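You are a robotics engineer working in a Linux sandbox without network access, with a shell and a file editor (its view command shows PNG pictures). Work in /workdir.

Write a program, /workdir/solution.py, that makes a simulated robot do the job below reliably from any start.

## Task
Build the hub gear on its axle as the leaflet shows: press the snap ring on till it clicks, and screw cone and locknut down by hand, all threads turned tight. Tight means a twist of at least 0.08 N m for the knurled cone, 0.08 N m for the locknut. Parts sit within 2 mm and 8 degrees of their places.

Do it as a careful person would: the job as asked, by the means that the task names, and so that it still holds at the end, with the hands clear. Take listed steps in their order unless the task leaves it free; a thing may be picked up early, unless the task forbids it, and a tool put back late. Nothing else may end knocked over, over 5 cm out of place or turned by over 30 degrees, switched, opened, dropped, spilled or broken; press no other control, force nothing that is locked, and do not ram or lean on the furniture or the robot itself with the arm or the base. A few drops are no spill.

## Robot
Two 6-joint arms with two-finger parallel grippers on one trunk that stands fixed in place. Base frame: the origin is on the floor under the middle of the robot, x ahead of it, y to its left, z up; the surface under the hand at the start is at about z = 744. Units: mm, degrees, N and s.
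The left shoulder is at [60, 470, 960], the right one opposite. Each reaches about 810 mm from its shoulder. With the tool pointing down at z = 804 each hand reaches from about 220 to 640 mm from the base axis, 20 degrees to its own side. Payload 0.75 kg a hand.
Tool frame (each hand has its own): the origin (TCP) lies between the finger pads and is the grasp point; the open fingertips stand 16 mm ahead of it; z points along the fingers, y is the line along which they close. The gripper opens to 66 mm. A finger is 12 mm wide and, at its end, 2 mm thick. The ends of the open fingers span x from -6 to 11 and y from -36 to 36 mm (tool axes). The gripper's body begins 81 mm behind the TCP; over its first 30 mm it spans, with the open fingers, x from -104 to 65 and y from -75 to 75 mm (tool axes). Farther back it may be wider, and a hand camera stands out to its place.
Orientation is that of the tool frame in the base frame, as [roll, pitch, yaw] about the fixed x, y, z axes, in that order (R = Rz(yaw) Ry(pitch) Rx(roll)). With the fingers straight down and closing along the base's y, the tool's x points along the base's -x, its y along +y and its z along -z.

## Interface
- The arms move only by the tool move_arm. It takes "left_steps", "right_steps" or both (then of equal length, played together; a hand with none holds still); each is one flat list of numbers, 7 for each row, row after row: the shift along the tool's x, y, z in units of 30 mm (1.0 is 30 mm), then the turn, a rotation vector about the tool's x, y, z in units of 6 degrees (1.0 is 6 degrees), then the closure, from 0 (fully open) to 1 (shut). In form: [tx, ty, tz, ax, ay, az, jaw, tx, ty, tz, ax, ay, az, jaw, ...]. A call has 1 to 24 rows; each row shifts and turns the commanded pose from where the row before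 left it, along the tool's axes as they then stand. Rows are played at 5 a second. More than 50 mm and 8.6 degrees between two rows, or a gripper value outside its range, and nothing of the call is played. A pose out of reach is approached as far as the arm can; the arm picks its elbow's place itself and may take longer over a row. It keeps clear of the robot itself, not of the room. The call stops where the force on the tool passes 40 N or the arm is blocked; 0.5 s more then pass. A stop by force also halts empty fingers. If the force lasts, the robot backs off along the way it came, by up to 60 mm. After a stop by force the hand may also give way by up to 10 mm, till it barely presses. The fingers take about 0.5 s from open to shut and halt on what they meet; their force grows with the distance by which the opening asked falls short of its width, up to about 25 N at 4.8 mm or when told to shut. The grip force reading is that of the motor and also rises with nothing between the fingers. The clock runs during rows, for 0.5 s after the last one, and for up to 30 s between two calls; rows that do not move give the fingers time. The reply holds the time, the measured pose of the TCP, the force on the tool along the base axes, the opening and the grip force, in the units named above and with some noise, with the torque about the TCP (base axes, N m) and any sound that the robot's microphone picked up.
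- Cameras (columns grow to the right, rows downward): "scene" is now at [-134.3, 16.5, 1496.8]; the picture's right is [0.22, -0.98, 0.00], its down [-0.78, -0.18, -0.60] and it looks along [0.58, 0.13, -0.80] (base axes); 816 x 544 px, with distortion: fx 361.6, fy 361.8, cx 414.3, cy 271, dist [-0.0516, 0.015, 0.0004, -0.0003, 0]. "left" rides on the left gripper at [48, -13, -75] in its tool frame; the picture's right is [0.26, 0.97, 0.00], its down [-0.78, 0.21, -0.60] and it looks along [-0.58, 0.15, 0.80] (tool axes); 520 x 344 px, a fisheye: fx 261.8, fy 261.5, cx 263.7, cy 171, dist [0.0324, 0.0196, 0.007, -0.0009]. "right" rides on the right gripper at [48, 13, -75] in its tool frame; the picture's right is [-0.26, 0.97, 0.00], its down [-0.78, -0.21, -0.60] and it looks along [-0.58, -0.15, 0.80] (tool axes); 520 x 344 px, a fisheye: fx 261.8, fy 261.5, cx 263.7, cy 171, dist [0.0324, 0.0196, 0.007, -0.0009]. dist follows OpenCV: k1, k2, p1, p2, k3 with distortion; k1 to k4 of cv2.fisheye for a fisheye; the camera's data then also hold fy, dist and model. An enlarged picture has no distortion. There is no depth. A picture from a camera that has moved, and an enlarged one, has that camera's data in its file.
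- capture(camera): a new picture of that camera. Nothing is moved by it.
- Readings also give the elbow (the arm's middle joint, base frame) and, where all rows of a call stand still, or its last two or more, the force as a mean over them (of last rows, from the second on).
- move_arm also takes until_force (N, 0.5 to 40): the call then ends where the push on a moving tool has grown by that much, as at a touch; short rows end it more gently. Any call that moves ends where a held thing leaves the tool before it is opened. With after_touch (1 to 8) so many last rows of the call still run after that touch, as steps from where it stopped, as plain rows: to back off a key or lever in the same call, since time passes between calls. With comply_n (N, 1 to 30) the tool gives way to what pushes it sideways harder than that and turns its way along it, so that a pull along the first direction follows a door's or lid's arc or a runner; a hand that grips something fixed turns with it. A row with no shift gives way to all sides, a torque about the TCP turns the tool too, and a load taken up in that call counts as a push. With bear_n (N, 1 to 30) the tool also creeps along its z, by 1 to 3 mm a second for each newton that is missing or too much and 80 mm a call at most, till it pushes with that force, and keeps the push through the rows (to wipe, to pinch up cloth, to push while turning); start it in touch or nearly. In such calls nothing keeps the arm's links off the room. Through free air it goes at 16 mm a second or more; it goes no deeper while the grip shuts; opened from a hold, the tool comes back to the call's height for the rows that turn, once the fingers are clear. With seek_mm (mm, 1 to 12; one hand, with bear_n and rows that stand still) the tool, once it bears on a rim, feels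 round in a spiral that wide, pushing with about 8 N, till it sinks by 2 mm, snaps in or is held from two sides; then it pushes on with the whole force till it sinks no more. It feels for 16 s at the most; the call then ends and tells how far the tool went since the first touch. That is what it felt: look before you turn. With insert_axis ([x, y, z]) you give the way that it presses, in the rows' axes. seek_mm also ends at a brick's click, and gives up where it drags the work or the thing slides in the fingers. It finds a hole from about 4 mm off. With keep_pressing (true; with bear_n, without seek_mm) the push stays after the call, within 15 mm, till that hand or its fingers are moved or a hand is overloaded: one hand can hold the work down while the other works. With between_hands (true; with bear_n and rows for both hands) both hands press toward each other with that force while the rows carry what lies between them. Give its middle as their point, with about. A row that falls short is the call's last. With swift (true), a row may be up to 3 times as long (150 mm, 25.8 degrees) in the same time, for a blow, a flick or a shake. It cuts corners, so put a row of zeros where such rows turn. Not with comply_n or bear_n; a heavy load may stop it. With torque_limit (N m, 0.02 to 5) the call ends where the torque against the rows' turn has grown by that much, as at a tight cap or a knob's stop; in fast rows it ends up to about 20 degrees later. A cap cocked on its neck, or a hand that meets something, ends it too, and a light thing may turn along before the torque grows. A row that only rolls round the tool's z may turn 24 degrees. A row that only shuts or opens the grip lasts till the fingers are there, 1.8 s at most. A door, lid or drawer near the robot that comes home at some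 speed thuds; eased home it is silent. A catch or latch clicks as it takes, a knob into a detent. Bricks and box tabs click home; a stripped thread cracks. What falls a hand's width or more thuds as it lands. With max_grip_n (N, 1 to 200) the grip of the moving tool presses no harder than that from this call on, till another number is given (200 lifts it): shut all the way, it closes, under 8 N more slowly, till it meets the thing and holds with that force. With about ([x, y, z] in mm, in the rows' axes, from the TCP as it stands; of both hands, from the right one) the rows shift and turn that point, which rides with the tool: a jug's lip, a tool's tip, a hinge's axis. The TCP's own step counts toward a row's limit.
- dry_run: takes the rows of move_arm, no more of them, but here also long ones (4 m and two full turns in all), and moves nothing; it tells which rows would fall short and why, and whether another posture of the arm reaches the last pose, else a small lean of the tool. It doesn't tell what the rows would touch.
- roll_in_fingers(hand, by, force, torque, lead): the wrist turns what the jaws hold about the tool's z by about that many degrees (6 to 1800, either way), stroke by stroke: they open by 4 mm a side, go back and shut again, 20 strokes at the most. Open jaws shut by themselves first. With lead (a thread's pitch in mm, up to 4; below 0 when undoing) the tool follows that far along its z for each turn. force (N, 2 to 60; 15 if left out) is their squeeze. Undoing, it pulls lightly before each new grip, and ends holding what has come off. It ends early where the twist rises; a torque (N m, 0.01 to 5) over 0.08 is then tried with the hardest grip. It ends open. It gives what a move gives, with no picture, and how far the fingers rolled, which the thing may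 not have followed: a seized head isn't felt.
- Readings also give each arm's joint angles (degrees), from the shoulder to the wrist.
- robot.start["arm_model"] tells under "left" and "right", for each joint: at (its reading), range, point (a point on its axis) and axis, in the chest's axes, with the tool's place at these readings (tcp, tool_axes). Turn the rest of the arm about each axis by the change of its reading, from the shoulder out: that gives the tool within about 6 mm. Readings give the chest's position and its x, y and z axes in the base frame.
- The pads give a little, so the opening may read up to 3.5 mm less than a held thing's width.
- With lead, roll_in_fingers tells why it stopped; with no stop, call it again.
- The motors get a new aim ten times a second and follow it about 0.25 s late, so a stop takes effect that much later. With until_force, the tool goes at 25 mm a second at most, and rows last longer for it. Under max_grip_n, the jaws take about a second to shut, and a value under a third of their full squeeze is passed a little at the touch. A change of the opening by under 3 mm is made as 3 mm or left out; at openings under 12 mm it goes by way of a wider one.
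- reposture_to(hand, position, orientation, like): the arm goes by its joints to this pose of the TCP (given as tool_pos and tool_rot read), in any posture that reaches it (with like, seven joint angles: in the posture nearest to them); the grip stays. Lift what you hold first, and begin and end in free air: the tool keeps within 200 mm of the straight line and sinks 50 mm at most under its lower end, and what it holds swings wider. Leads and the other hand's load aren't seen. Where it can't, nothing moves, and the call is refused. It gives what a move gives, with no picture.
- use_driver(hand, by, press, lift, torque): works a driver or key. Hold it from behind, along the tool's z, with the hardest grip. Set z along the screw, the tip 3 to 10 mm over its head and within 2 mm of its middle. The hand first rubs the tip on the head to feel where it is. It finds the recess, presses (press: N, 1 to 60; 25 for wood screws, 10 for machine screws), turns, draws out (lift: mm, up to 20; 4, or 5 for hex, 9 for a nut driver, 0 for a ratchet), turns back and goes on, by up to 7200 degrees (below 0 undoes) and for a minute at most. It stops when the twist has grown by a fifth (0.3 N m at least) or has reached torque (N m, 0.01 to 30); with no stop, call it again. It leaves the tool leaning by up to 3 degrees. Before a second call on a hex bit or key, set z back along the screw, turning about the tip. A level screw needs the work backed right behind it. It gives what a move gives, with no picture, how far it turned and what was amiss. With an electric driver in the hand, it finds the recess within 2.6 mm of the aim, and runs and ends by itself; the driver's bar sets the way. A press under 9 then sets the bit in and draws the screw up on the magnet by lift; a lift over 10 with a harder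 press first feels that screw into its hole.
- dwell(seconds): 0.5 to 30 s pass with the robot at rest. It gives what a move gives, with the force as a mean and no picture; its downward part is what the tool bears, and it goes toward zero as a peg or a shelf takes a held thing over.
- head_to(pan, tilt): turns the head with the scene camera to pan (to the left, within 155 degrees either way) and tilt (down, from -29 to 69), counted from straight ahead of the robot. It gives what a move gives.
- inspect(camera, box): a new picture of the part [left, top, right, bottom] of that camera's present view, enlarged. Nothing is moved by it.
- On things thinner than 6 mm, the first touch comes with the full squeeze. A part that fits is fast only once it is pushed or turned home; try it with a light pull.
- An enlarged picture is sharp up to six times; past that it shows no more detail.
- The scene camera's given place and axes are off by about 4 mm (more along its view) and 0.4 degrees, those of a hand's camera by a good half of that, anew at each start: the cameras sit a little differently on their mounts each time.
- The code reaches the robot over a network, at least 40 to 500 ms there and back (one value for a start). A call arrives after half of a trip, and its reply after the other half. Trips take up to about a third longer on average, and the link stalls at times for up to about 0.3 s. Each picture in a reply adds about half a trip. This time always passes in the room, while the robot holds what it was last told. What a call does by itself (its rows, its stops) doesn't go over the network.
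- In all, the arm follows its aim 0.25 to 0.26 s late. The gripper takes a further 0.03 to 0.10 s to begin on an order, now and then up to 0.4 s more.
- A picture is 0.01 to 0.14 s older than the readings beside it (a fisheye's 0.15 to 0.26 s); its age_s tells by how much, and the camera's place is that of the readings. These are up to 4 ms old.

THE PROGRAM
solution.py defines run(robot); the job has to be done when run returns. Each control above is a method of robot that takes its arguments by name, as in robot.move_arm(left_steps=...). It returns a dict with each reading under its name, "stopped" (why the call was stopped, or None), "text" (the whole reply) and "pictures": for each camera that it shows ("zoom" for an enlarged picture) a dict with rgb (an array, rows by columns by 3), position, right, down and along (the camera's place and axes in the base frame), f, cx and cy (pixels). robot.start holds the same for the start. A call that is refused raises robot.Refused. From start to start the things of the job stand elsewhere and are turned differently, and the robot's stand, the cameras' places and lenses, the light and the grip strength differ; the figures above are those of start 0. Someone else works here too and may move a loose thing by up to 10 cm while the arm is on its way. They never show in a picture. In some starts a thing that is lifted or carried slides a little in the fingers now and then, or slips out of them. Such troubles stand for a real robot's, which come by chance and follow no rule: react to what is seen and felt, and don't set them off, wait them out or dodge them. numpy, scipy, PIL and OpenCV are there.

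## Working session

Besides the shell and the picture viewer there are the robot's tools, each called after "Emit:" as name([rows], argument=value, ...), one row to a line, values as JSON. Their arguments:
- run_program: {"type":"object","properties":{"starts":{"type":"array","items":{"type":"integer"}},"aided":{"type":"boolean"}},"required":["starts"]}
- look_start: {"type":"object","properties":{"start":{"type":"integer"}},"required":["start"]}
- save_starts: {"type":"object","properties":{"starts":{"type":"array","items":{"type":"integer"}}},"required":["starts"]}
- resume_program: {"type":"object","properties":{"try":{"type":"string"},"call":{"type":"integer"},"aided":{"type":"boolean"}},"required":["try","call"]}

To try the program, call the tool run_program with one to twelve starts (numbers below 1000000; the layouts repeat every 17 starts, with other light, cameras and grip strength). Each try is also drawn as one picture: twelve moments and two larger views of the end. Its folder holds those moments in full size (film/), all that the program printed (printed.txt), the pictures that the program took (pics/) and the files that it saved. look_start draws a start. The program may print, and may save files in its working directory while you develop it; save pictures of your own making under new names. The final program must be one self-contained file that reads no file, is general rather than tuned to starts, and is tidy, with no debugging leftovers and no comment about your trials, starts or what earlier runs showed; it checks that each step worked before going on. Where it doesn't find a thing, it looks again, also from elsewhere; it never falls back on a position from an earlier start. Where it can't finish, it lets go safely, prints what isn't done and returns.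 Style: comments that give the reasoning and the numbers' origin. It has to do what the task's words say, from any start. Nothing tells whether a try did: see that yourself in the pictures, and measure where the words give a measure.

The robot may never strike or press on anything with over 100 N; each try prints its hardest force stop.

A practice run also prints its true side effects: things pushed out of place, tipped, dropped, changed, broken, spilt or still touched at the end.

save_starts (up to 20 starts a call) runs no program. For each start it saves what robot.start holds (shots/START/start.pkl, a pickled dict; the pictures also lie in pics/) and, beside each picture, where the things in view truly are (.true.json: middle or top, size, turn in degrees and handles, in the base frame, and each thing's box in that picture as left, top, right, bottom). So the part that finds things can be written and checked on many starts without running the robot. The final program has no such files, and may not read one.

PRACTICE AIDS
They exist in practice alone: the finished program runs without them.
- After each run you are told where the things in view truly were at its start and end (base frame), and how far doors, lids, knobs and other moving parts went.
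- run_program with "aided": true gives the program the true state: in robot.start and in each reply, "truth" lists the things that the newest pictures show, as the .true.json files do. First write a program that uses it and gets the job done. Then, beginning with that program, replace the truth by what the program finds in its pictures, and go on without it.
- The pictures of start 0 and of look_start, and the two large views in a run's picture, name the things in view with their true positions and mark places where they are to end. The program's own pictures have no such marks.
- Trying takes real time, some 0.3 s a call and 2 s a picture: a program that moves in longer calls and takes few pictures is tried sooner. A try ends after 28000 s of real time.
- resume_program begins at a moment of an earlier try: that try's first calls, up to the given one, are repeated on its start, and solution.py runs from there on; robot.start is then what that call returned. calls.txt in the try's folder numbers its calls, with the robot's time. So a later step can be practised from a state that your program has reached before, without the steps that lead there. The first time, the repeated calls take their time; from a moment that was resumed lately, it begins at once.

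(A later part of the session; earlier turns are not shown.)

```bash
cd /workdir; wc -l src/*.py; ls dev runs | head -150
```

```text
   87 src/10_math.py
  295 src/20_vision.py
  216 src/30_shapes.py
  279 src/40_arm.py
  100 src/50_calibration.py
  148 src/55_finding.py
  142 src/60_bench.py
  148 src/70_survey.py
   92 src/75_planning.py
  245 src/80_handling.py
   94 src/90_job.py
 1846 total
dev:
__pycache__
a1.py
a2.py
a3.py
a31.py
a32.py
a4.py
a5.py
a6.py
a7.py
a8.py
b1.py
b2.py
b3.py
b4.py
b5.py
b6.py
b7.py
ba.py
basefits.pkl
basefits2.pkl
build.py
c1.py
c2.py
c3.py
c4.py
c5.py
c6.py
core.py
dbg.py
ed.py
f1.pkl
f1.py
kin.py
mont.py
off.py
pio.py
plot.py
seq.py
sumry.py
truth.py
x1.py
x2.py
x3.py
x30.py
x31.py
x32.py
x33.py
x34.py
x4.py
x5.py
x6.py
x7.py
x8.py
x9.py

runs:
002_start0
003_start0
004_start0
005_start0
006_start0
006_start1
006_start3
007_start0
008_start0
008_start1
008_start3
008_start4
009_start0
010_start0
011_start0
012_start0
013_start0
014_start0
014_start11
014_start14
014_start2
014_start3
014_start7
015_start0
016_start0
017_start0
018_start0
019_start0
020_start0
021_start0
022_start0
023_start0
024_start0
025_start0
026_start0
027_start0
028_start0
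029_start0
029_start1
029_start2
029_start3
029_start7
030_start0
031_start0
032_start0
032_start1
033_start0
033_start3
034_start17
034_start18
034_start19
034_start20
034_start21
034_start22
034_start23
034_start24
034_start25
035_start26
035_start27
035_start28
035_start29
```

```bash
cd /workdir; cat src/10_math.py src/20_vision.py src/30_shapes.py
```

```text
import math
from itertools import permutations

import cv2
import numpy as np
from scipy.optimize import least_squares
from scipy.spatial import ConvexHull
from scipy.spatial.transform import Rotation

# ---------------------------------------------------------------------------------------------
# Frames. Lengths are in mm, angles in degrees; a pose is a 4 x 4 matrix.
# ---------------------------------------------------------------------------------------------

DEG = math.pi / 180
UP = np.array([0.0, 0.0, 1.0])


def rot(vector):
    return cv2.Rodrigues(np.asarray(vector, float) * DEG)[0]


def rotvec(matrix):
    return Rotation.from_matrix(matrix).as_rotvec() / DEG


def rot_y(angle):
    return rot([0, angle, 0])


def rot_z(angle):
    return rot([0, 0, angle])


def pose(position=(0, 0, 0), rotation=None):
    T = np.eye(4)
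    T[:3, 3] = position
    if rotation is not None:
        T[:3, :3] = rotation
    return T


def inverse(T):
    return pose(-T[:3, :3].T @ T[:3, 3], T[:3, :3].T)


def apply(T, points):
    return np.asarray(points, float) @ T[:3, :3].T + T[:3, 3]


def shifted(T, shift):
    return pose(T[:3, 3] + shift, T[:3, :3])


def turned(T, vector, about):
    """T turned by a rotation vector (base axes) about a point."""
    R = rot(vector)
    return pose(about + R @ (T[:3, 3] - about), R @ T[:3, :3])


def unit(v):
    return v / (np.linalg.norm(v, axis=-1, keepdims=True) + 1e-12)


def norm(v):
    return float(np.linalg.norm(v))


def wrap(angle, period=360.0):
    return (angle + period / 2) % period - period / 2


def heading(v):
    return math.atan2(v[1], v[0]) / DEG


def polar(radius, angle, z=0.0):
    return np.array([radius * math.cos(angle * DEG), radius * math.sin(angle * DEG), z])


def lean_of(T):
    return math.acos(np.clip(T[2, 2], -1, 1)) / DEG


def yaw_of(T):
    return math.atan2(T[1, 0] - T[0, 1], T[0, 0] + T[1, 1]) / DEG


# ---------------------------------------------------------------------------------------------
# Seeing. Each thing is a wire model; its pose is found by laying the wires on the picture's
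# edges. This needs no colour thresholds, so the light and the cameras' colour casts matter little.
# ---------------------------------------------------------------------------------------------

class Shape:
    """Edges to look for, and the solids that can hide them, in the thing's own frame."""

    def __init__(self):
        self.points, self.tangents = np.zeros((0, 3)), np.zeros((0, 3))
        self.tags = np.zeros(0, int)
        self.barrels, self.tubes, self.blocks = [], [], []

    def _edge(self, points, tangents, tag):
        self.points = np.vstack([self.points, points])
        self.tangents = np.vstack([self.tangents, unit(tangents)])
        self.tags = np.append(self.tags, np.full(len(points), tag))
        return self

    def circle(self, radius, z, at=(0, 0), tag=0, span=(0, 360), step=1.0):
        count = max(6, int(np.clip(2 * math.pi * radius / step, 28, 120) * (span[1] - span[0]) / 360))
        a = (span[0] + (np.arange(count) + 0.5) / count * (span[1] - span[0])) * DEG
        c, s = np.cos(a), np.sin(a)
        return self._edge(np.stack([at[0] + radius * c, at[1] + radius * s, 0 * a + z], 1),
                          np.stack([-s, c, 0 * a], 1), tag)

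    def line(self, a, b, tag=0, step=1.0):
        a, b = np.asarray(a, float), np.asarray(b, float)
        count = max(1, int(round(norm(b - a) / step)))
        t = (np.arange(count)[:, None] + 0.5) / count
        return self._edge(a + t * (b - a), np.tile(b - a, (count, 1)), tag)

    def outline(self, corners, z, tag=0, step=1.0):
        for a, b in zip(corners, np.roll(corners, -1, 0)):
            self.line([a[0], a[1], z], [b[0], b[1], z], tag, step)
        return self

    def barrel(self, radius, z0, z1, at=(0, 0), tag=0):
        """A cylinder's two side contours, which depend on where it is seen from."""
        self.barrels.append((radius, z0, z1, np.asarray(at, float), tag))
        return self

    def tube(self, inner, outer, z0, z1, at=(0, 0)):
        self.tubes.append((inner, outer, z0, z1, np.asarray(at, float)))
        return self

    def block(self, corners):
        """A convex solid, kept as its faces' planes."""
        self.blocks.append(ConvexHull(np.asarray(corners, float)).equations)
        return self

    def prism(self, corners, z0, z1):
        return self.block([[x, y, z] for x, y in corners for z in (z0, z1)])

    def add(self, other, T):
        """Take in another shape that stands upright at T, but for its tagged edges."""
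        plain, z = other.tags == 0, T[2, 3]
        self._edge(apply(T, other.points[plain]), other.tangents[plain] @ T[:3, :3].T, 0)
        self.barrels += [(r, z0 + z, z1 + z, apply(T, [*at, 0])[:2], 0) for r, z0, z1, at, tag in other.barrels if not tag]
        self.tubes += [(r0, r1, z0 + z, z1 + z, apply(T, [*at, 0])[:2]) for r0, r1, z0, z1, at in other.tubes]
        self.blocks += [planes @ inverse(T) for planes in other.blocks]
        return self

    def edges(self, eye):
        points, tangents, tags = [self.points], [self.tangents], [self.tags]
        for radius, z0, z1, at, tag in self.barrels:
            way = eye[:2] - at
            if norm(way) > 1.2 * radius:
                count = int(np.clip((z1 - z0) / 0.8, 3, 30))
                z = z0 + (np.arange(count) + 0.5) / count * (z1 - z0)
                for side in (-1, 1):
                    foot = polar(radius, heading(way) + side * math.acos(radius / norm(way)) / DEG)
                    points.append(foot + [at[0], at[1], 0] + z[:, None] * UP)
                    tangents.append(np.tile(UP, (count, 1)))
                    tags.append(np.full(count, tag))
        return np.vstack(points), np.vstack(tangents), np.concatenate(tags)

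    def hides(self, points, eye, grow):
        """Which points lie behind one of the solids, these being grown by so many mm."""
        way = eye - points
        hidden = np.zeros(len(points), bool)
        rise = np.where(np.abs(way[:, 2]) < 1e-6, 1e-6, way[:, 2])
        for inner, outer, z0, z1, at in self.tubes:
            ta, tb = (z0 - grow - points[:, 2]) / rise, (z1 + grow - points[:, 2]) / rise
            t0, t1 = np.maximum(np.minimum(ta, tb), 0), np.minimum(np.maximum(ta, tb), 1)
            p, w = points[:, :2] - at, way[:, :2]
            nearest = np.minimum(np.maximum(-(p * w).sum(1) / ((w * w).sum(1) + 1e-9), t0), t1)
            r0, r1, least = (np.linalg.norm(p + t[:, None] * w, axis=1) for t in (t0, t1, nearest))
            hidden |= (t0 < t1) & (least < outer + grow) & (np.maximum(r0, r1) > inner - grow - (inner == 0))
        for planes in self.blocks:
            out, rate = points @ planes[:, :3].T + planes[:, 3] - grow, way @ planes[:, :3].T
            t = -out / np.where(np.abs(rate) < 1e-9, 1e-9, rate)
            hidden |= np.where(rate < 0, t, 0).max(1).clip(0) < np.where(rate >= 0, t, 1).min(1).clip(None, 1)
        return hidden


class View:
    """An enlarged picture (it has no distortion) with the pose that its camera is taken to have."""

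    def __init__(self, picture, camera=None):
        self.camera = camera_pose(picture) if camera is None else camera
        self.f, self.centre = picture["f"], np.array([picture["cx"], picture["cy"]])
        self.rgb = np.asarray(picture["rgb"], np.float32)
        self.size = np.array(self.rgb.shape[1::-1])
        # The square root evens out the contrast of dark and of bright parts.
        self.image = cv2.GaussianBlur(16 * np.sqrt(self.rgb + 8), (0, 0), 0.8)
        self._fields = {}

    def project(self, points):
        p = (np.asarray(points, float) - self.camera[:3, 3]) @ self.camera[:3, :3]
        return self.f * p[..., :2] / np.maximum(p[..., 2:], 1.0) + self.centre

    def ray(self, pixel):
        return self.camera[:3, :3] @ np.append((np.asarray(pixel) - self.centre) / self.f, 1)

    def on_level(self, pixel, z):
        way = self.ray(pixel)
        return self.camera[:3, 3] + way * (z - self.camera[2, 3]) / way[2]

    def scale(self, point):
        """Pixels per mm at a point."""
        return self.f / max(1.0, (point - self.camera[:3, 3]) @ self.camera[:3, 2])

    def inside(self, pixels, margin=3):
        return ((pixels > margin) & (pixels < self.size - 1 - margin)).all(-1)

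    def sample(self, pixels, image=None):
        pixels = np.asarray(pixels, np.float32)
        flat = pixels.reshape(len(pixels), -1, 2)
        got = cv2.remap(self.image if image is None else image, flat[..., 0], flat[..., 1],
                        cv2.INTER_LINEAR, borderMode=cv2.BORDER_REPLICATE)
        return got.reshape(pixels.shape[:-1] + (-1,))

    def field(self, shrink):
        if shrink not in self._fields:
            small = cv2.resize(self.image, None, fx=1 / shrink, fy=1 / shrink, interpolation=cv2.INTER_AREA)
            self._fields[shrink] = edge_field(small)
        return self._fields[shrink]

    def visible(self, shape, T, others=(), tags=None):
        """The shape's edge points (base frame) that nothing hides, with their tangents."""
        eye = apply(inverse(T), self.camera[:3, 3])
        points, tangents, tag = shape.edges(eye)
        keep = ~shape.hides(points, eye, -0.08)
        if tags is not None:
            keep &= np.isin(tag, tags)
        points, tangents, tag = apply(T, points[keep]), tangents[keep] @ T[:3, :3].T, tag[keep]
        keep = (points - self.camera[:3, 3]) @ self.camera[:3, 2] > 10
        for other, place, grow in others:
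            back = inverse(place)
            keep &= ~other.hides(apply(back, points), apply(back, self.camera[:3, 3]), grow)
        return points[keep], tangents[keep], tag[keep]

    def normals(self, points, tangents):
        pixels = self.project(points)
        along = unit(self.project(points + 0.1 * tangents) - pixels)
        return pixels, np.stack([-along[:, 1], along[:, 0]], 1)


def camera_pose(picture):
    u, _, vt = np.linalg.svd(np.stack([picture[k] for k in ("right", "down", "along")], 1))
    return pose(picture["position"], u @ vt)


def edge_field(image, floor=2.5):
    """Each pixel's edge direction as a doubled angle, so that dark-to-light and light-to-dark
    count alike. Its length saturates, so a faint true edge counts about as much as a glaring one."""
    gx, gy = (cv2.Sobel(image, cv2.CV_32F, *d, scale=1 / 8) for d in ((1, 0), (0, 1)))
    xx, yy, xy = (gx * gx).mean(2), (gy * gy).mean(2), (gx * gy).mean(2)
    return np.dstack([xx - yy, 2 * xy]) / (xx + yy + floor ** 2)[..., None]


def doubled(normals):
    return np.stack([normals[:, 0] ** 2 - normals[:, 1] ** 2, 2 * normals[:, 0] * normals[:, 1]], 1)


def slide_scores(field, pixels, normals, reach):
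    """How well the edges fit for every shift of up to so many pixels."""
    low = np.floor(pixels.min(0)).astype(int)
    cell = np.round(pixels - low).astype(int)
    pattern = np.zeros((cell[:, 1].max() + 1, cell[:, 0].max() + 1, 2), np.float32)
    np.add.at(pattern, (cell[:, 1], cell[:, 0]), doubled(normals) / len(pixels))
    move = np.float32([[1, 0, reach - low[0]], [0, 1, reach - low[1]]])
    window = cv2.warpAffine(field, move, (pattern.shape[1] + 2 * reach, pattern.shape[0] + 2 * reach),
                            flags=cv2.INTER_NEAREST)
    return cv2.matchTemplate(window, pattern, cv2.TM_CCORR)


def slide(view, shape, guesses, reach_mm, others=(), tags=None, shrink=2):
    """The best of the guessed poses, each shifted across the line of sight to where it fits best."""
    best = (-1.0, guesses[0])
    for T in guesses:
        points, tangents, _ = view.visible(shape, T, others, tags)
        if len(points) < 8:
            continue
        middle = points.mean(0)
        scale = view.scale(middle)
        reach = int(reach_mm * scale / shrink) + 1
        pixels, normals = view.normals(points, tangents)
        keep = view.inside(pixels, -reach * shrink)
        if keep.sum() < 8:
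            continue
        scores = slide_scores(view.field(shrink), (pixels[keep] + 0.5) / shrink - 0.5, normals[keep], reach)
        row, column = np.unravel_index(scores.argmax(), scores.shape)
        if scores[row, column] > best[0]:
            shift = view.camera[:3, :2] @ [column - reach, row - reach] * shrink / scale
            best = (float(scores[row, column]), shifted(T, shift))
    return best


def agreement(view, shape, T, others=()):
    """How well the picture's edges run along the shape's: about 0.8 at best and 0 by chance."""
    pixels, normals = view.normals(*view.visible(shape, T, others)[:2])
    keep = view.inside(pixels)
    if keep.sum() < 8:
        return 0.0
    shrink = 1 if view.scale(T[:3, 3]) < 5 else 2
    found = view.sample((pixels[keep] + 0.5) / shrink - 0.5, view.field(shrink))
    return float((found * doubled(normals[keep])).sum(1).mean())


def nearest_edges(view, pixels, normals, reach):
    """Along each normal: the offset of the likeliest edge, and that edge's strength."""
    steps = np.arange(-math.ceil(reach) - 2, math.ceil(reach) + 2.1, 0.5)
    along = np.stack([normals[:, 1], -normals[:, 0]], 1)
    line = pixels[:, None] + steps[None, :, None] * normals[:, None]
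    profile = sum(view.sample(line + k * along[:, None]) for k in (-1.5, 0, 1.5)) / 3
    slope = np.sqrt(((profile[:, 2:] - profile[:, :-2]) ** 2).mean(2))
    steps, mid = steps[2:-2], slope[:, 1:-1]
    peak = (mid >= slope[:, :-2]) & (mid > slope[:, 2:])
    merit = peak * mid / (mid + 6) * np.exp(-0.5 * (steps / (0.7 * reach)) ** 2)
    k, rows = merit.argmax(1), np.arange(len(pixels))
    a, b, c = slope[rows, k], slope[rows, k + 1], slope[rows, k + 2]
    offset = steps[k] + 0.25 * np.clip((a - c) / np.minimum(a - 2 * b + c, -1e-6), -1, 1)
    return offset, b * peak[rows, k]


class Fit:
    """A fitted pose, with the share of the edges that were found and the pose's covariance
    (shift of the thing's origin in mm, then turn about it in degrees; base axes)."""

    def __init__(self, T, share=0.0, count=0, info=None, prior=None):
        self.T, self.share, self.count = T, share, count
        self.info = np.zeros((6, 6)) if info is None else info
        self.cov = np.eye(6) * 1e4 if prior is None else np.linalg.inv(self.info + prior)


def spread(shift, lean, yaw, height=None):
    """The information matrix of a guess with these standard deviations."""
    return np.diag(1 / np.array([shift, shift, shift if height is None else height, lean, lean, yaw]) ** 2)


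def pose_step(T, start):
    return np.append(T[:3, 3] - start[:3, 3], rotvec(T[:3, :3] @ start[:3, :3].T))


def stepped(T, step):
    return pose(T[:3, 3] + step[:3], rot(step[3:]) @ T[:3, :3])


def refine(sights, shape, T, prior, expected=None, tags=None, reaches=(8, 5, 3, 3, 2, 2)):
    """Robust least squares of a shape's pose on the edges in one or more (view, hiders) pairs.
    The prior is the information matrix of the expected pose."""
    expected = T if expected is None else expected
    fit = Fit(T)
    for reach in reaches:
        rows, offsets, strengths = [], [], []
        for view, others in sights:
            points, tangents, _ = view.visible(shape, T, others, tags)
            pixels, normals = view.normals(points, tangents)
            keep = view.inside(pixels)
            if keep.any():
                points, pixels, normals = points[keep], pixels[keep], normals[keep]
                offset, strength = nearest_edges(view, pixels, normals, reach)
                rate = np.stack([((view.project(points + 0.01 * e) - pixels) * normals).sum(1) / 0.01
                                 for e in np.eye(3)], 1)
                rows.append(np.hstack([rate, np.cross(points - T[:3, 3], rate) * DEG]))
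                offsets.append(offset)
                strengths.append(strength)
        if sum(map(len, rows)) < 8:
            return Fit(T)
        J, offset, strength = np.vstack(rows), np.concatenate(offsets), np.concatenate(strengths)
        # Neighbouring points share their errors (bevels, glints), so one counts as 1.5 px.
        trust = strength ** 2 / (strength ** 2 + 2.5 ** 2) / 1.5 ** 2
        step = np.zeros(6)
        for _ in range(4):
            weight = trust * np.clip(1 - ((offset - J @ step) / (0.9 * reach)) ** 2, 0, 1) ** 2
            info = J.T @ (J * weight[:, None])
            step = np.linalg.solve(info + prior, J.T @ (weight * offset) - prior @ pose_step(T, expected))
        T = stepped(T, step)
        found = (np.abs(offset - J @ step) < 1.0) & (strength > 1.5)
        fit = Fit(T, float(found.mean()), int(found.sum()), info, prior)
    return fit


# ---------------------------------------------------------------------------------------------
# The kit. Sizes were measured in calibrated close-ups. A part's frame has its origin in the
# middle of its underside and z along its axis.
# ---------------------------------------------------------------------------------------------

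AXLE_TOP, AXLE_RADIUS, SUN_TOP = 116.0, 4.75, 54.4
PIN_CIRCLE = 16.9
PAWL = np.array([(7.47, -3.32), (7.47, -0.62), (-4.4, 3.22), (-7.38, 1.98), (-7.38, -2.06), (-5.44, -3.32)])
POCKET = np.array([(7.8, 13.77), (7.8, 17.0), (-4.5, 21.0), (-7.81, 19.58), (-7.81, 15.21), (-5.64, 13.77)])
POCKET_RADIUS = 17.45        # where the pawl's outline has equal play on all sides of the pocket
PLATE, SHAFT, END = 1, 2, 3  # tags: the base plate, the shaft with the sun, the axle's threaded end


def rectangle(a, b):
    return np.array([[a, b], [-a, b], [-a, -b], [a, -b]], float)


def teeth(count, root, tip, root_width, tip_width, phase=0.0):
    corners = ((root, -root_width), (tip, -tip_width), (tip, tip_width), (root, root_width))
    return np.array([polar(r, phase + k * 360 / count + w / 2 / r / DEG)[:2]
                     for k in range(count) for r, w in corners])


def axle_shape():
    s = Shape().outline(rectangle(31.75, 31.75), 3.8, PLATE, 2).prism(rectangle(31.75, 31.75), 0, 3.8)
    s.outline(rectangle(13.9, 17.8), 24, PLATE, 2).prism(rectangle(13.9, 17.8), 0, 24)
    for corner in rectangle(25, 25):
        s.circle(3.96, 4.86, corner, PLATE)
    s.circle(13.05, 25.5, tag=PLATE).tube(0, 13.05, 24, 25.5)
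    s.barrel(9.35, 27, 43, tag=SHAFT).tube(0, 9.35, 24, 44).tube(0, 8.5, 44, SUN_TOP)
    s.barrel(4.69, 57, 94, tag=SHAFT).tube(0, 4.69, 44, AXLE_TOP - 0.9)
    return s.circle(4.07, AXLE_TOP, tag=END, step=0.6).barrel(4.73, 97, 114, tag=END)


def cage_shape():
    s = Shape().circle(15.35, 5).circle(9.63, 5).circle(15.35, 1.46).circle(9.63, 1.46).tube(9.63, 15.35, 1.46, 5)
    for k in range(10):
        s.circle(2.27, 5, polar(12.5, 36 * k)[:2], tag=1)
    return s


def carrier_shape():
    s = Shape().circle(29, 9.7).circle(9.74, 10).circle(29, 0.5).barrel(29, 1, 9).tube(9.74, 29, 0.5, 10)
    for k in range(3):
        s.circle(3.13, 10, polar(PIN_CIRCLE, 90 + 120 * k)[:2], step=0.5)
    return s


def pin_shape():
    return Shape().circle(2.1, 20).circle(3, 19).circle(3, 1).barrel(3, 1, 19).tube(0, 3, 1, 19).tube(0, 2.1, 0, 20)


def planet_shape():
    s = Shape().circle(3.79, 10, step=0.5).circle(3.17, 9.37).tube(3.17, 8.4, 0, 9.37).tube(3.79, 7.3, 0, 10)
    return s.outline(teeth(21, 7.38, 8.46, 1.66, 1.3), 10, tag=1, step=0.6).barrel(9.0, 1, 9, tag=1)


def gear_ring_shape():
    s = Shape().circle(29, 17).circle(29, 0.5).barrel(29, 1, 16).circle(24, 22).circle(24, 17)
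    s.circle(11.3, 22).circle(11.3, 17).circle(5.92, 17).tube(5.92, 29, 0.5, 17).tube(11.3, 24, 10, 22)
    return s.outline(POCKET, 22, step=0.5).outline(-POCKET, 22, step=0.5)


def pawl_shape():
    s = Shape().outline(PAWL, 13, step=0.5).outline(PAWL, 0.9, step=0.8).prism(PAWL, 0.9, 13)
    for x, y in PAWL:
        s.line([x, y, 1], [x, y, 12.5])
    return s


def clutch_shape():
    s = Shape().circle(4.94, 12, step=0.6).circle(11, 0.86).barrel(11, 1, 8).tube(4.94, 11, 0.86, 8).tube(4.94, 7.5, 0, 12)
    for a in range(0, 360, 90):
        R = rot_z(a)
        s.circle(11, 12, span=(a - 15, a + 15), step=0.6).circle(7.5, 12, span=(a + 26, a + 64), step=0.6)
        s.circle(11, 8.05, span=(a + 18, a + 72), step=0.6)
        s.prism([(R @ [x, y, 0])[:2] for x in (6, 10.5) for y in (-3.17, 3.17)], 1, 12)
        for y in (-3.17, 3.17):
            s.line(R @ [7, y, 12], R @ [10.5, y, 12], step=0.5).line(R @ [10.53, y, 12], R @ [10.53, y, 8.2], step=0.7)
    return s


def ball_ring_shape():
    s = Shape().circle(29, 15.8).circle(29, 0.5).barrel(29, 1, 15).circle(21, 18).circle(16.5, 18)
    return s.circle(16.1, 15).circle(9.55, 15).tube(9.55, 29, 0.5, 15).tube(16.5, 21, 10, 18)


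def driver_shape():
    s = Shape().circle(4.92, 22, step=0.6).circle(21, 12).circle(21, 8).barrel(17.2, 12.5, 20.5)
    s.tube(4.9, 21, 8, 12).tube(4.9, 15, 0, 22).tube(4.9, 17.2, 12, 21)
    for a in (90, 210, 330):
        R = rot_z(a)
        s.circle(16.3, 22, span=(a + 13, a + 107)).circle(17.2, 21.1, span=(a + 13, a + 107))
        s.circle(17.2, 12, span=(a + 13, a + 107)).line(R @ [15.05, -3.25, 22], R @ [15.05, 3.25, 22], step=0.4)
        for y in (-3.25, 3.25):
            s.line(R @ [15.05, y, 22], R @ [15.95, y, 22], step=0.3).line(R @ [16.92, y, 21], R @ [16.92, y, 12.5], step=0.8)
    return s


def dust_ring_shape():
    return Shape().circle(27, 3).circle(17.34, 3).circle(27, 0).tube(17.34, 27, 0, 3)


def sprocket_shape():
    s = Shape().tube(17.31, 22.36, 0, 3)
    for k in range(13):
        R, between = rot_z(180 + k * 360 / 13), rot_z(180 + (k + 0.5) * 360 / 13)
        s.line(R @ [28.8, -1.8, 3], R @ [28.8, 1.8, 3], step=0.8).line(between @ [22.36, -0.8, 3], between @ [22.36, 0.8, 3])
        s.prism([(R @ [x, side * y, 0])[:2] for x, y in ((22, 2.9), (28.8, 1.8)) for side in (-1, 1)], 0, 3)
        for side in (-1, 1):
            s.line(R @ [28.8, side * 1.8, 3], R @ [24.44, side * 2.5, 3], step=0.8)
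    for a in (90, 210, 330):
        R = rot_z(a)
        s.circle(17.31, 3, span=(a + 10, a + 110)).line(R @ [15.24, -2.73, 3], R @ [15.24, 2.73, 3], step=0.3)
        for y in (-2.73, 2.73):
            s.line(R @ [15.24, y, 3], R @ [17, y, 3], step=0.3)
    return s


def snap_ring_shape():
    return Shape().circle(20.33, 1.25).circle(17.74, 1.25).tube(18.2, 19.9, 0.3, 2.2)


def cone_shape():
    s = Shape().circle(11.8, 8).circle(5.36, 8, step=0.6).circle(4.95, 7.56)
    return s.circle(12.1, 0.4).barrel(12.15, 1, 7).tube(4.95, 11.8, 0.4, 7.56).tube(5.36, 11.8, 0.4, 8)


def nut_shape():
    corners = np.array([polar(9.82, 60 * k)[:2] for k in range(6)])
    s = Shape().circle(5.73, 8, step=0.6).circle(4.95, 7.25).outline(corners, 0.4).tube(4.95, 8.5, 0.4, 7.25)
    for k, (x, y) in enumerate(corners):
        R = rot_z(60 * k + 30)
        s.line([x, y, 1], [x, y, 7], step=0.7).line(R @ [8.5, -2.3, 8], R @ [8.5, 2.3, 8], step=0.5)
        s.circle(8.82, 8, span=(60 * k - 13, 60 * k + 13), step=0.6)
        s.prism([(R @ [u, v, 0])[:2] for u, v in ((6, 3.4), (6, -3.4), (8.5, 4.9), (8.5, -4.9))], 0.4, 7.3)
    return s


def all_round(width, count=60, first=0.0):
    """Grips on a part: the hand's bearing in the part's frame, the width, and the point gripped."""
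    return [(first + k * 360 / count, width, (0, 0)) for k in range(count)]


class Kind:
    """A kind of part.
    period: its look repeats every so many degrees about its axis (0: it is round).
    turn: it may be built in turned by any multiple of this.
    face: the ring (inner radius, outer radius, height) that shows its tone from above.
    tip: how high over its underside the fingers end when they hold it.
    posts: upright cylinders (x, y, radius, top) that hold it, for keeping clear of it."""

    def __init__(self, name, count, shape, radius, height, period, turn, tone, face, tip, grips, posts=None):
        self.name, self.count, self.shape, self.radius, self.height = name, count, shape, radius, height
        self.period, self.turn, self.tone, self.face, self.tip, self.grips = period, turn, tone, face, tip, grips
        self.posts = np.array(posts or [(0, 0, radius, height)], float)
        bore = min([tube[0] for tube in shape.tubes], default=0)
        self.rims = np.array([polar(r, a, z) for r in (radius, bore) for z in (0, height) for a in range(0, 360, 15)])


AXLE = axle_shape()
CAGE = Kind("ball cage", 2, cage_shape(), 15.4, 6, 36, 36, "brass", (10, 15, 5), 2.2, all_round(30.7))
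CARRIER = Kind("planet carrier", 1, carrier_shape(), 29, 10, 120, 120, "black", (11, 28, 10), 3.5, all_round(58))
PIN = Kind("planet pin", 3, pin_shape(), 3, 20, 0, 6, "steel", (0, 2.6, 20), 13.5, all_round(6))
PLANET = Kind("planet gear", 3, planet_shape(), 9.1, 10, 360 / 21, 6, "steel", (4, 8, 10), 4, all_round(17))
GEAR_RING = Kind("gear ring", 1, gear_ring_shape(), 29, 22, 180, 180, "blue", (12, 28, 19), 9, all_round(58),
                 [(0, 0, 29, 17), (0, 0, 24, 22)])
# A pawl is held by its ends or, only to be laid elsewhere, by its sides.
PAWL_KIND = Kind("pawl", 2, pawl_shape(), 8.2, 13, 360, 360, "black", (0, 4, 8), 8.5,
                 [(0, 6.5, (-3, -0.1)), (90, 14.85, (0, -1.3)), (180, 6.5, (-3, -0.1)), (270, 14.85, (0, -1.3))],
                 [(-4.3, -0.1, 3.7, 13), (0, -0.8, 3.2, 13), (5, -1.7, 3, 13)])
CLUTCH = Kind("bronze clutch", 1, clutch_shape(), 11, 12, 90, 90, "bronze", (5.5, 10.5, 10), 5.5, all_round(22))
BALL_RING = Kind("ball ring", 1, ball_ring_shape(), 29, 18, 0, 6, "steel", (11, 28, 16), 8, all_round(58),
                 [(0, 0, 29, 16), (0, 0, 21, 18)])
DRIVER = Kind("sprocket driver", 1, driver_shape(), 21, 22, 120, 120, "steel", (6, 17, 21), 15, all_round(34.4),
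              [(0, 0, 21, 12), (0, 0, 17.2, 22)])
DUST_RING = Kind("dust ring", 1, dust_ring_shape(), 27, 3, 0, 6, "black", (18, 26.5, 3), 0, all_round(54))
# With 13 teeth, each finger meets a tooth only where the grip lies a quarter of a pitch off one.
SPROCKET = Kind("three-lug sprocket", 1, sprocket_shape(), 28.8, 3, 360, 120, "steel", (17.5, 24, 3), 0,
                all_round(57.4, 26, 90 + 90 / 13))
SNAP_RING = Kind("snap ring", 1, snap_ring_shape(), 20.3, 2.5, 0, 360, "brass", (17.8, 20.2, 2), -0.5, all_round(40.6))
CONE = Kind("knurled cone", 1, cone_shape(), 12.2, 8, 0, 6, "blue", (5.5, 11.8, 8), 2.5, all_round(24.3))
NUT = Kind("locknut", 1, nut_shape(), 9.8, 8, 60, 60, "steel", (5.7, 8.8, 8), 2.5, all_round(17, 6))
KINDS = (CAGE, CARRIER, PIN, PLANET, GEAR_RING, PAWL_KIND, CLUTCH, BALL_RING, DRIVER, DUST_RING, SPROCKET,
         SNAP_RING, CONE, NUT)

# The kit's mat is one piece with the axle stand and the pegs that parts are laid out on. In the
# axle's frame: its extent in x and y, and for each peg the kind it is for, x, y, the radius and
# height of its seat, and the radius and height of its stub.
MAT = ((-183, 143), (-197, 197))
PEGS = [(CAGE, -98, 168, 13.5, 6, 9.3, 9), (CAGE, -98, 105, 13.5, 6, 9.3, 9), (CARRIER, -23, 118, 14, 4, 9.3, 9),
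        (PIN, -160, 170, 8.5, 4, 0, 0), (PIN, -160, 127, 8.5, 4, 0, 0), (PIN, -160, 83.5, 8.5, 4, 0, 0),
        (PLANET, -161, 32, 6.3, 4, 2.7, 9), (PLANET, -161, -18, 6.3, 4, 2.7, 9), (PLANET, -161, -68, 6.3, 4, 2.7, 9),
        (CLUTCH, -98, 41.5, 8, 4, 4.3, 9), (CONE, -98, -22, 9, 4, 4.3, 9), (NUT, -98, -84, 7, 4, 4.3, 9),
        (DRIVER, -26, -112, 8.5, 4, 4.3, 12), (DUST_RING, 59, -165, 21, 8, 16.8, 11),
        (SPROCKET, 105, -70, 21, 9.5, 14.7, 12.5), (SNAP_RING, -98, -160, 18, 9.7, 17.2, 12)]

PADS = np.array([2.75, 0.0, 16.0])  # midway between the middles of the 10 mm wide fingertips (tool frame)


def fingers_shape(width):
    """Both fingers at this opening, with the edges that their own camera shows cleanly. They are
    toed in by 5.5 degrees, so they grip with their very ends."""
    s = Shape()
    inner = width / 2 - 0.43 + 0.3 * (66 - width) / 46
    for side in (-1, 1):
        end, middle, root = (np.array([[x, side * (inner + y), z] for x, y in corners]) for z, corners in (
            (16, ((-2.25, 0), (7.75, 0), (7.75, 1), (-2.25, 1))),
            (-30, ((-18.5, 4.4), (22.9, 4.4), (16.5, 22.4), (-18.5, 19.4))),
            (-50, ((-25, 6.4), (33, 6.4), (27, 28), (-25, 28)))))
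        s.block(np.vstack([end, middle])).block(np.vstack([middle, root])).line(end[0], end[1], step=0.5)
        for k in (0, 2):
            s.line(end[k], end[k] + 0.8 * (middle[k] - end[k]), step=0.7)
    return s
```

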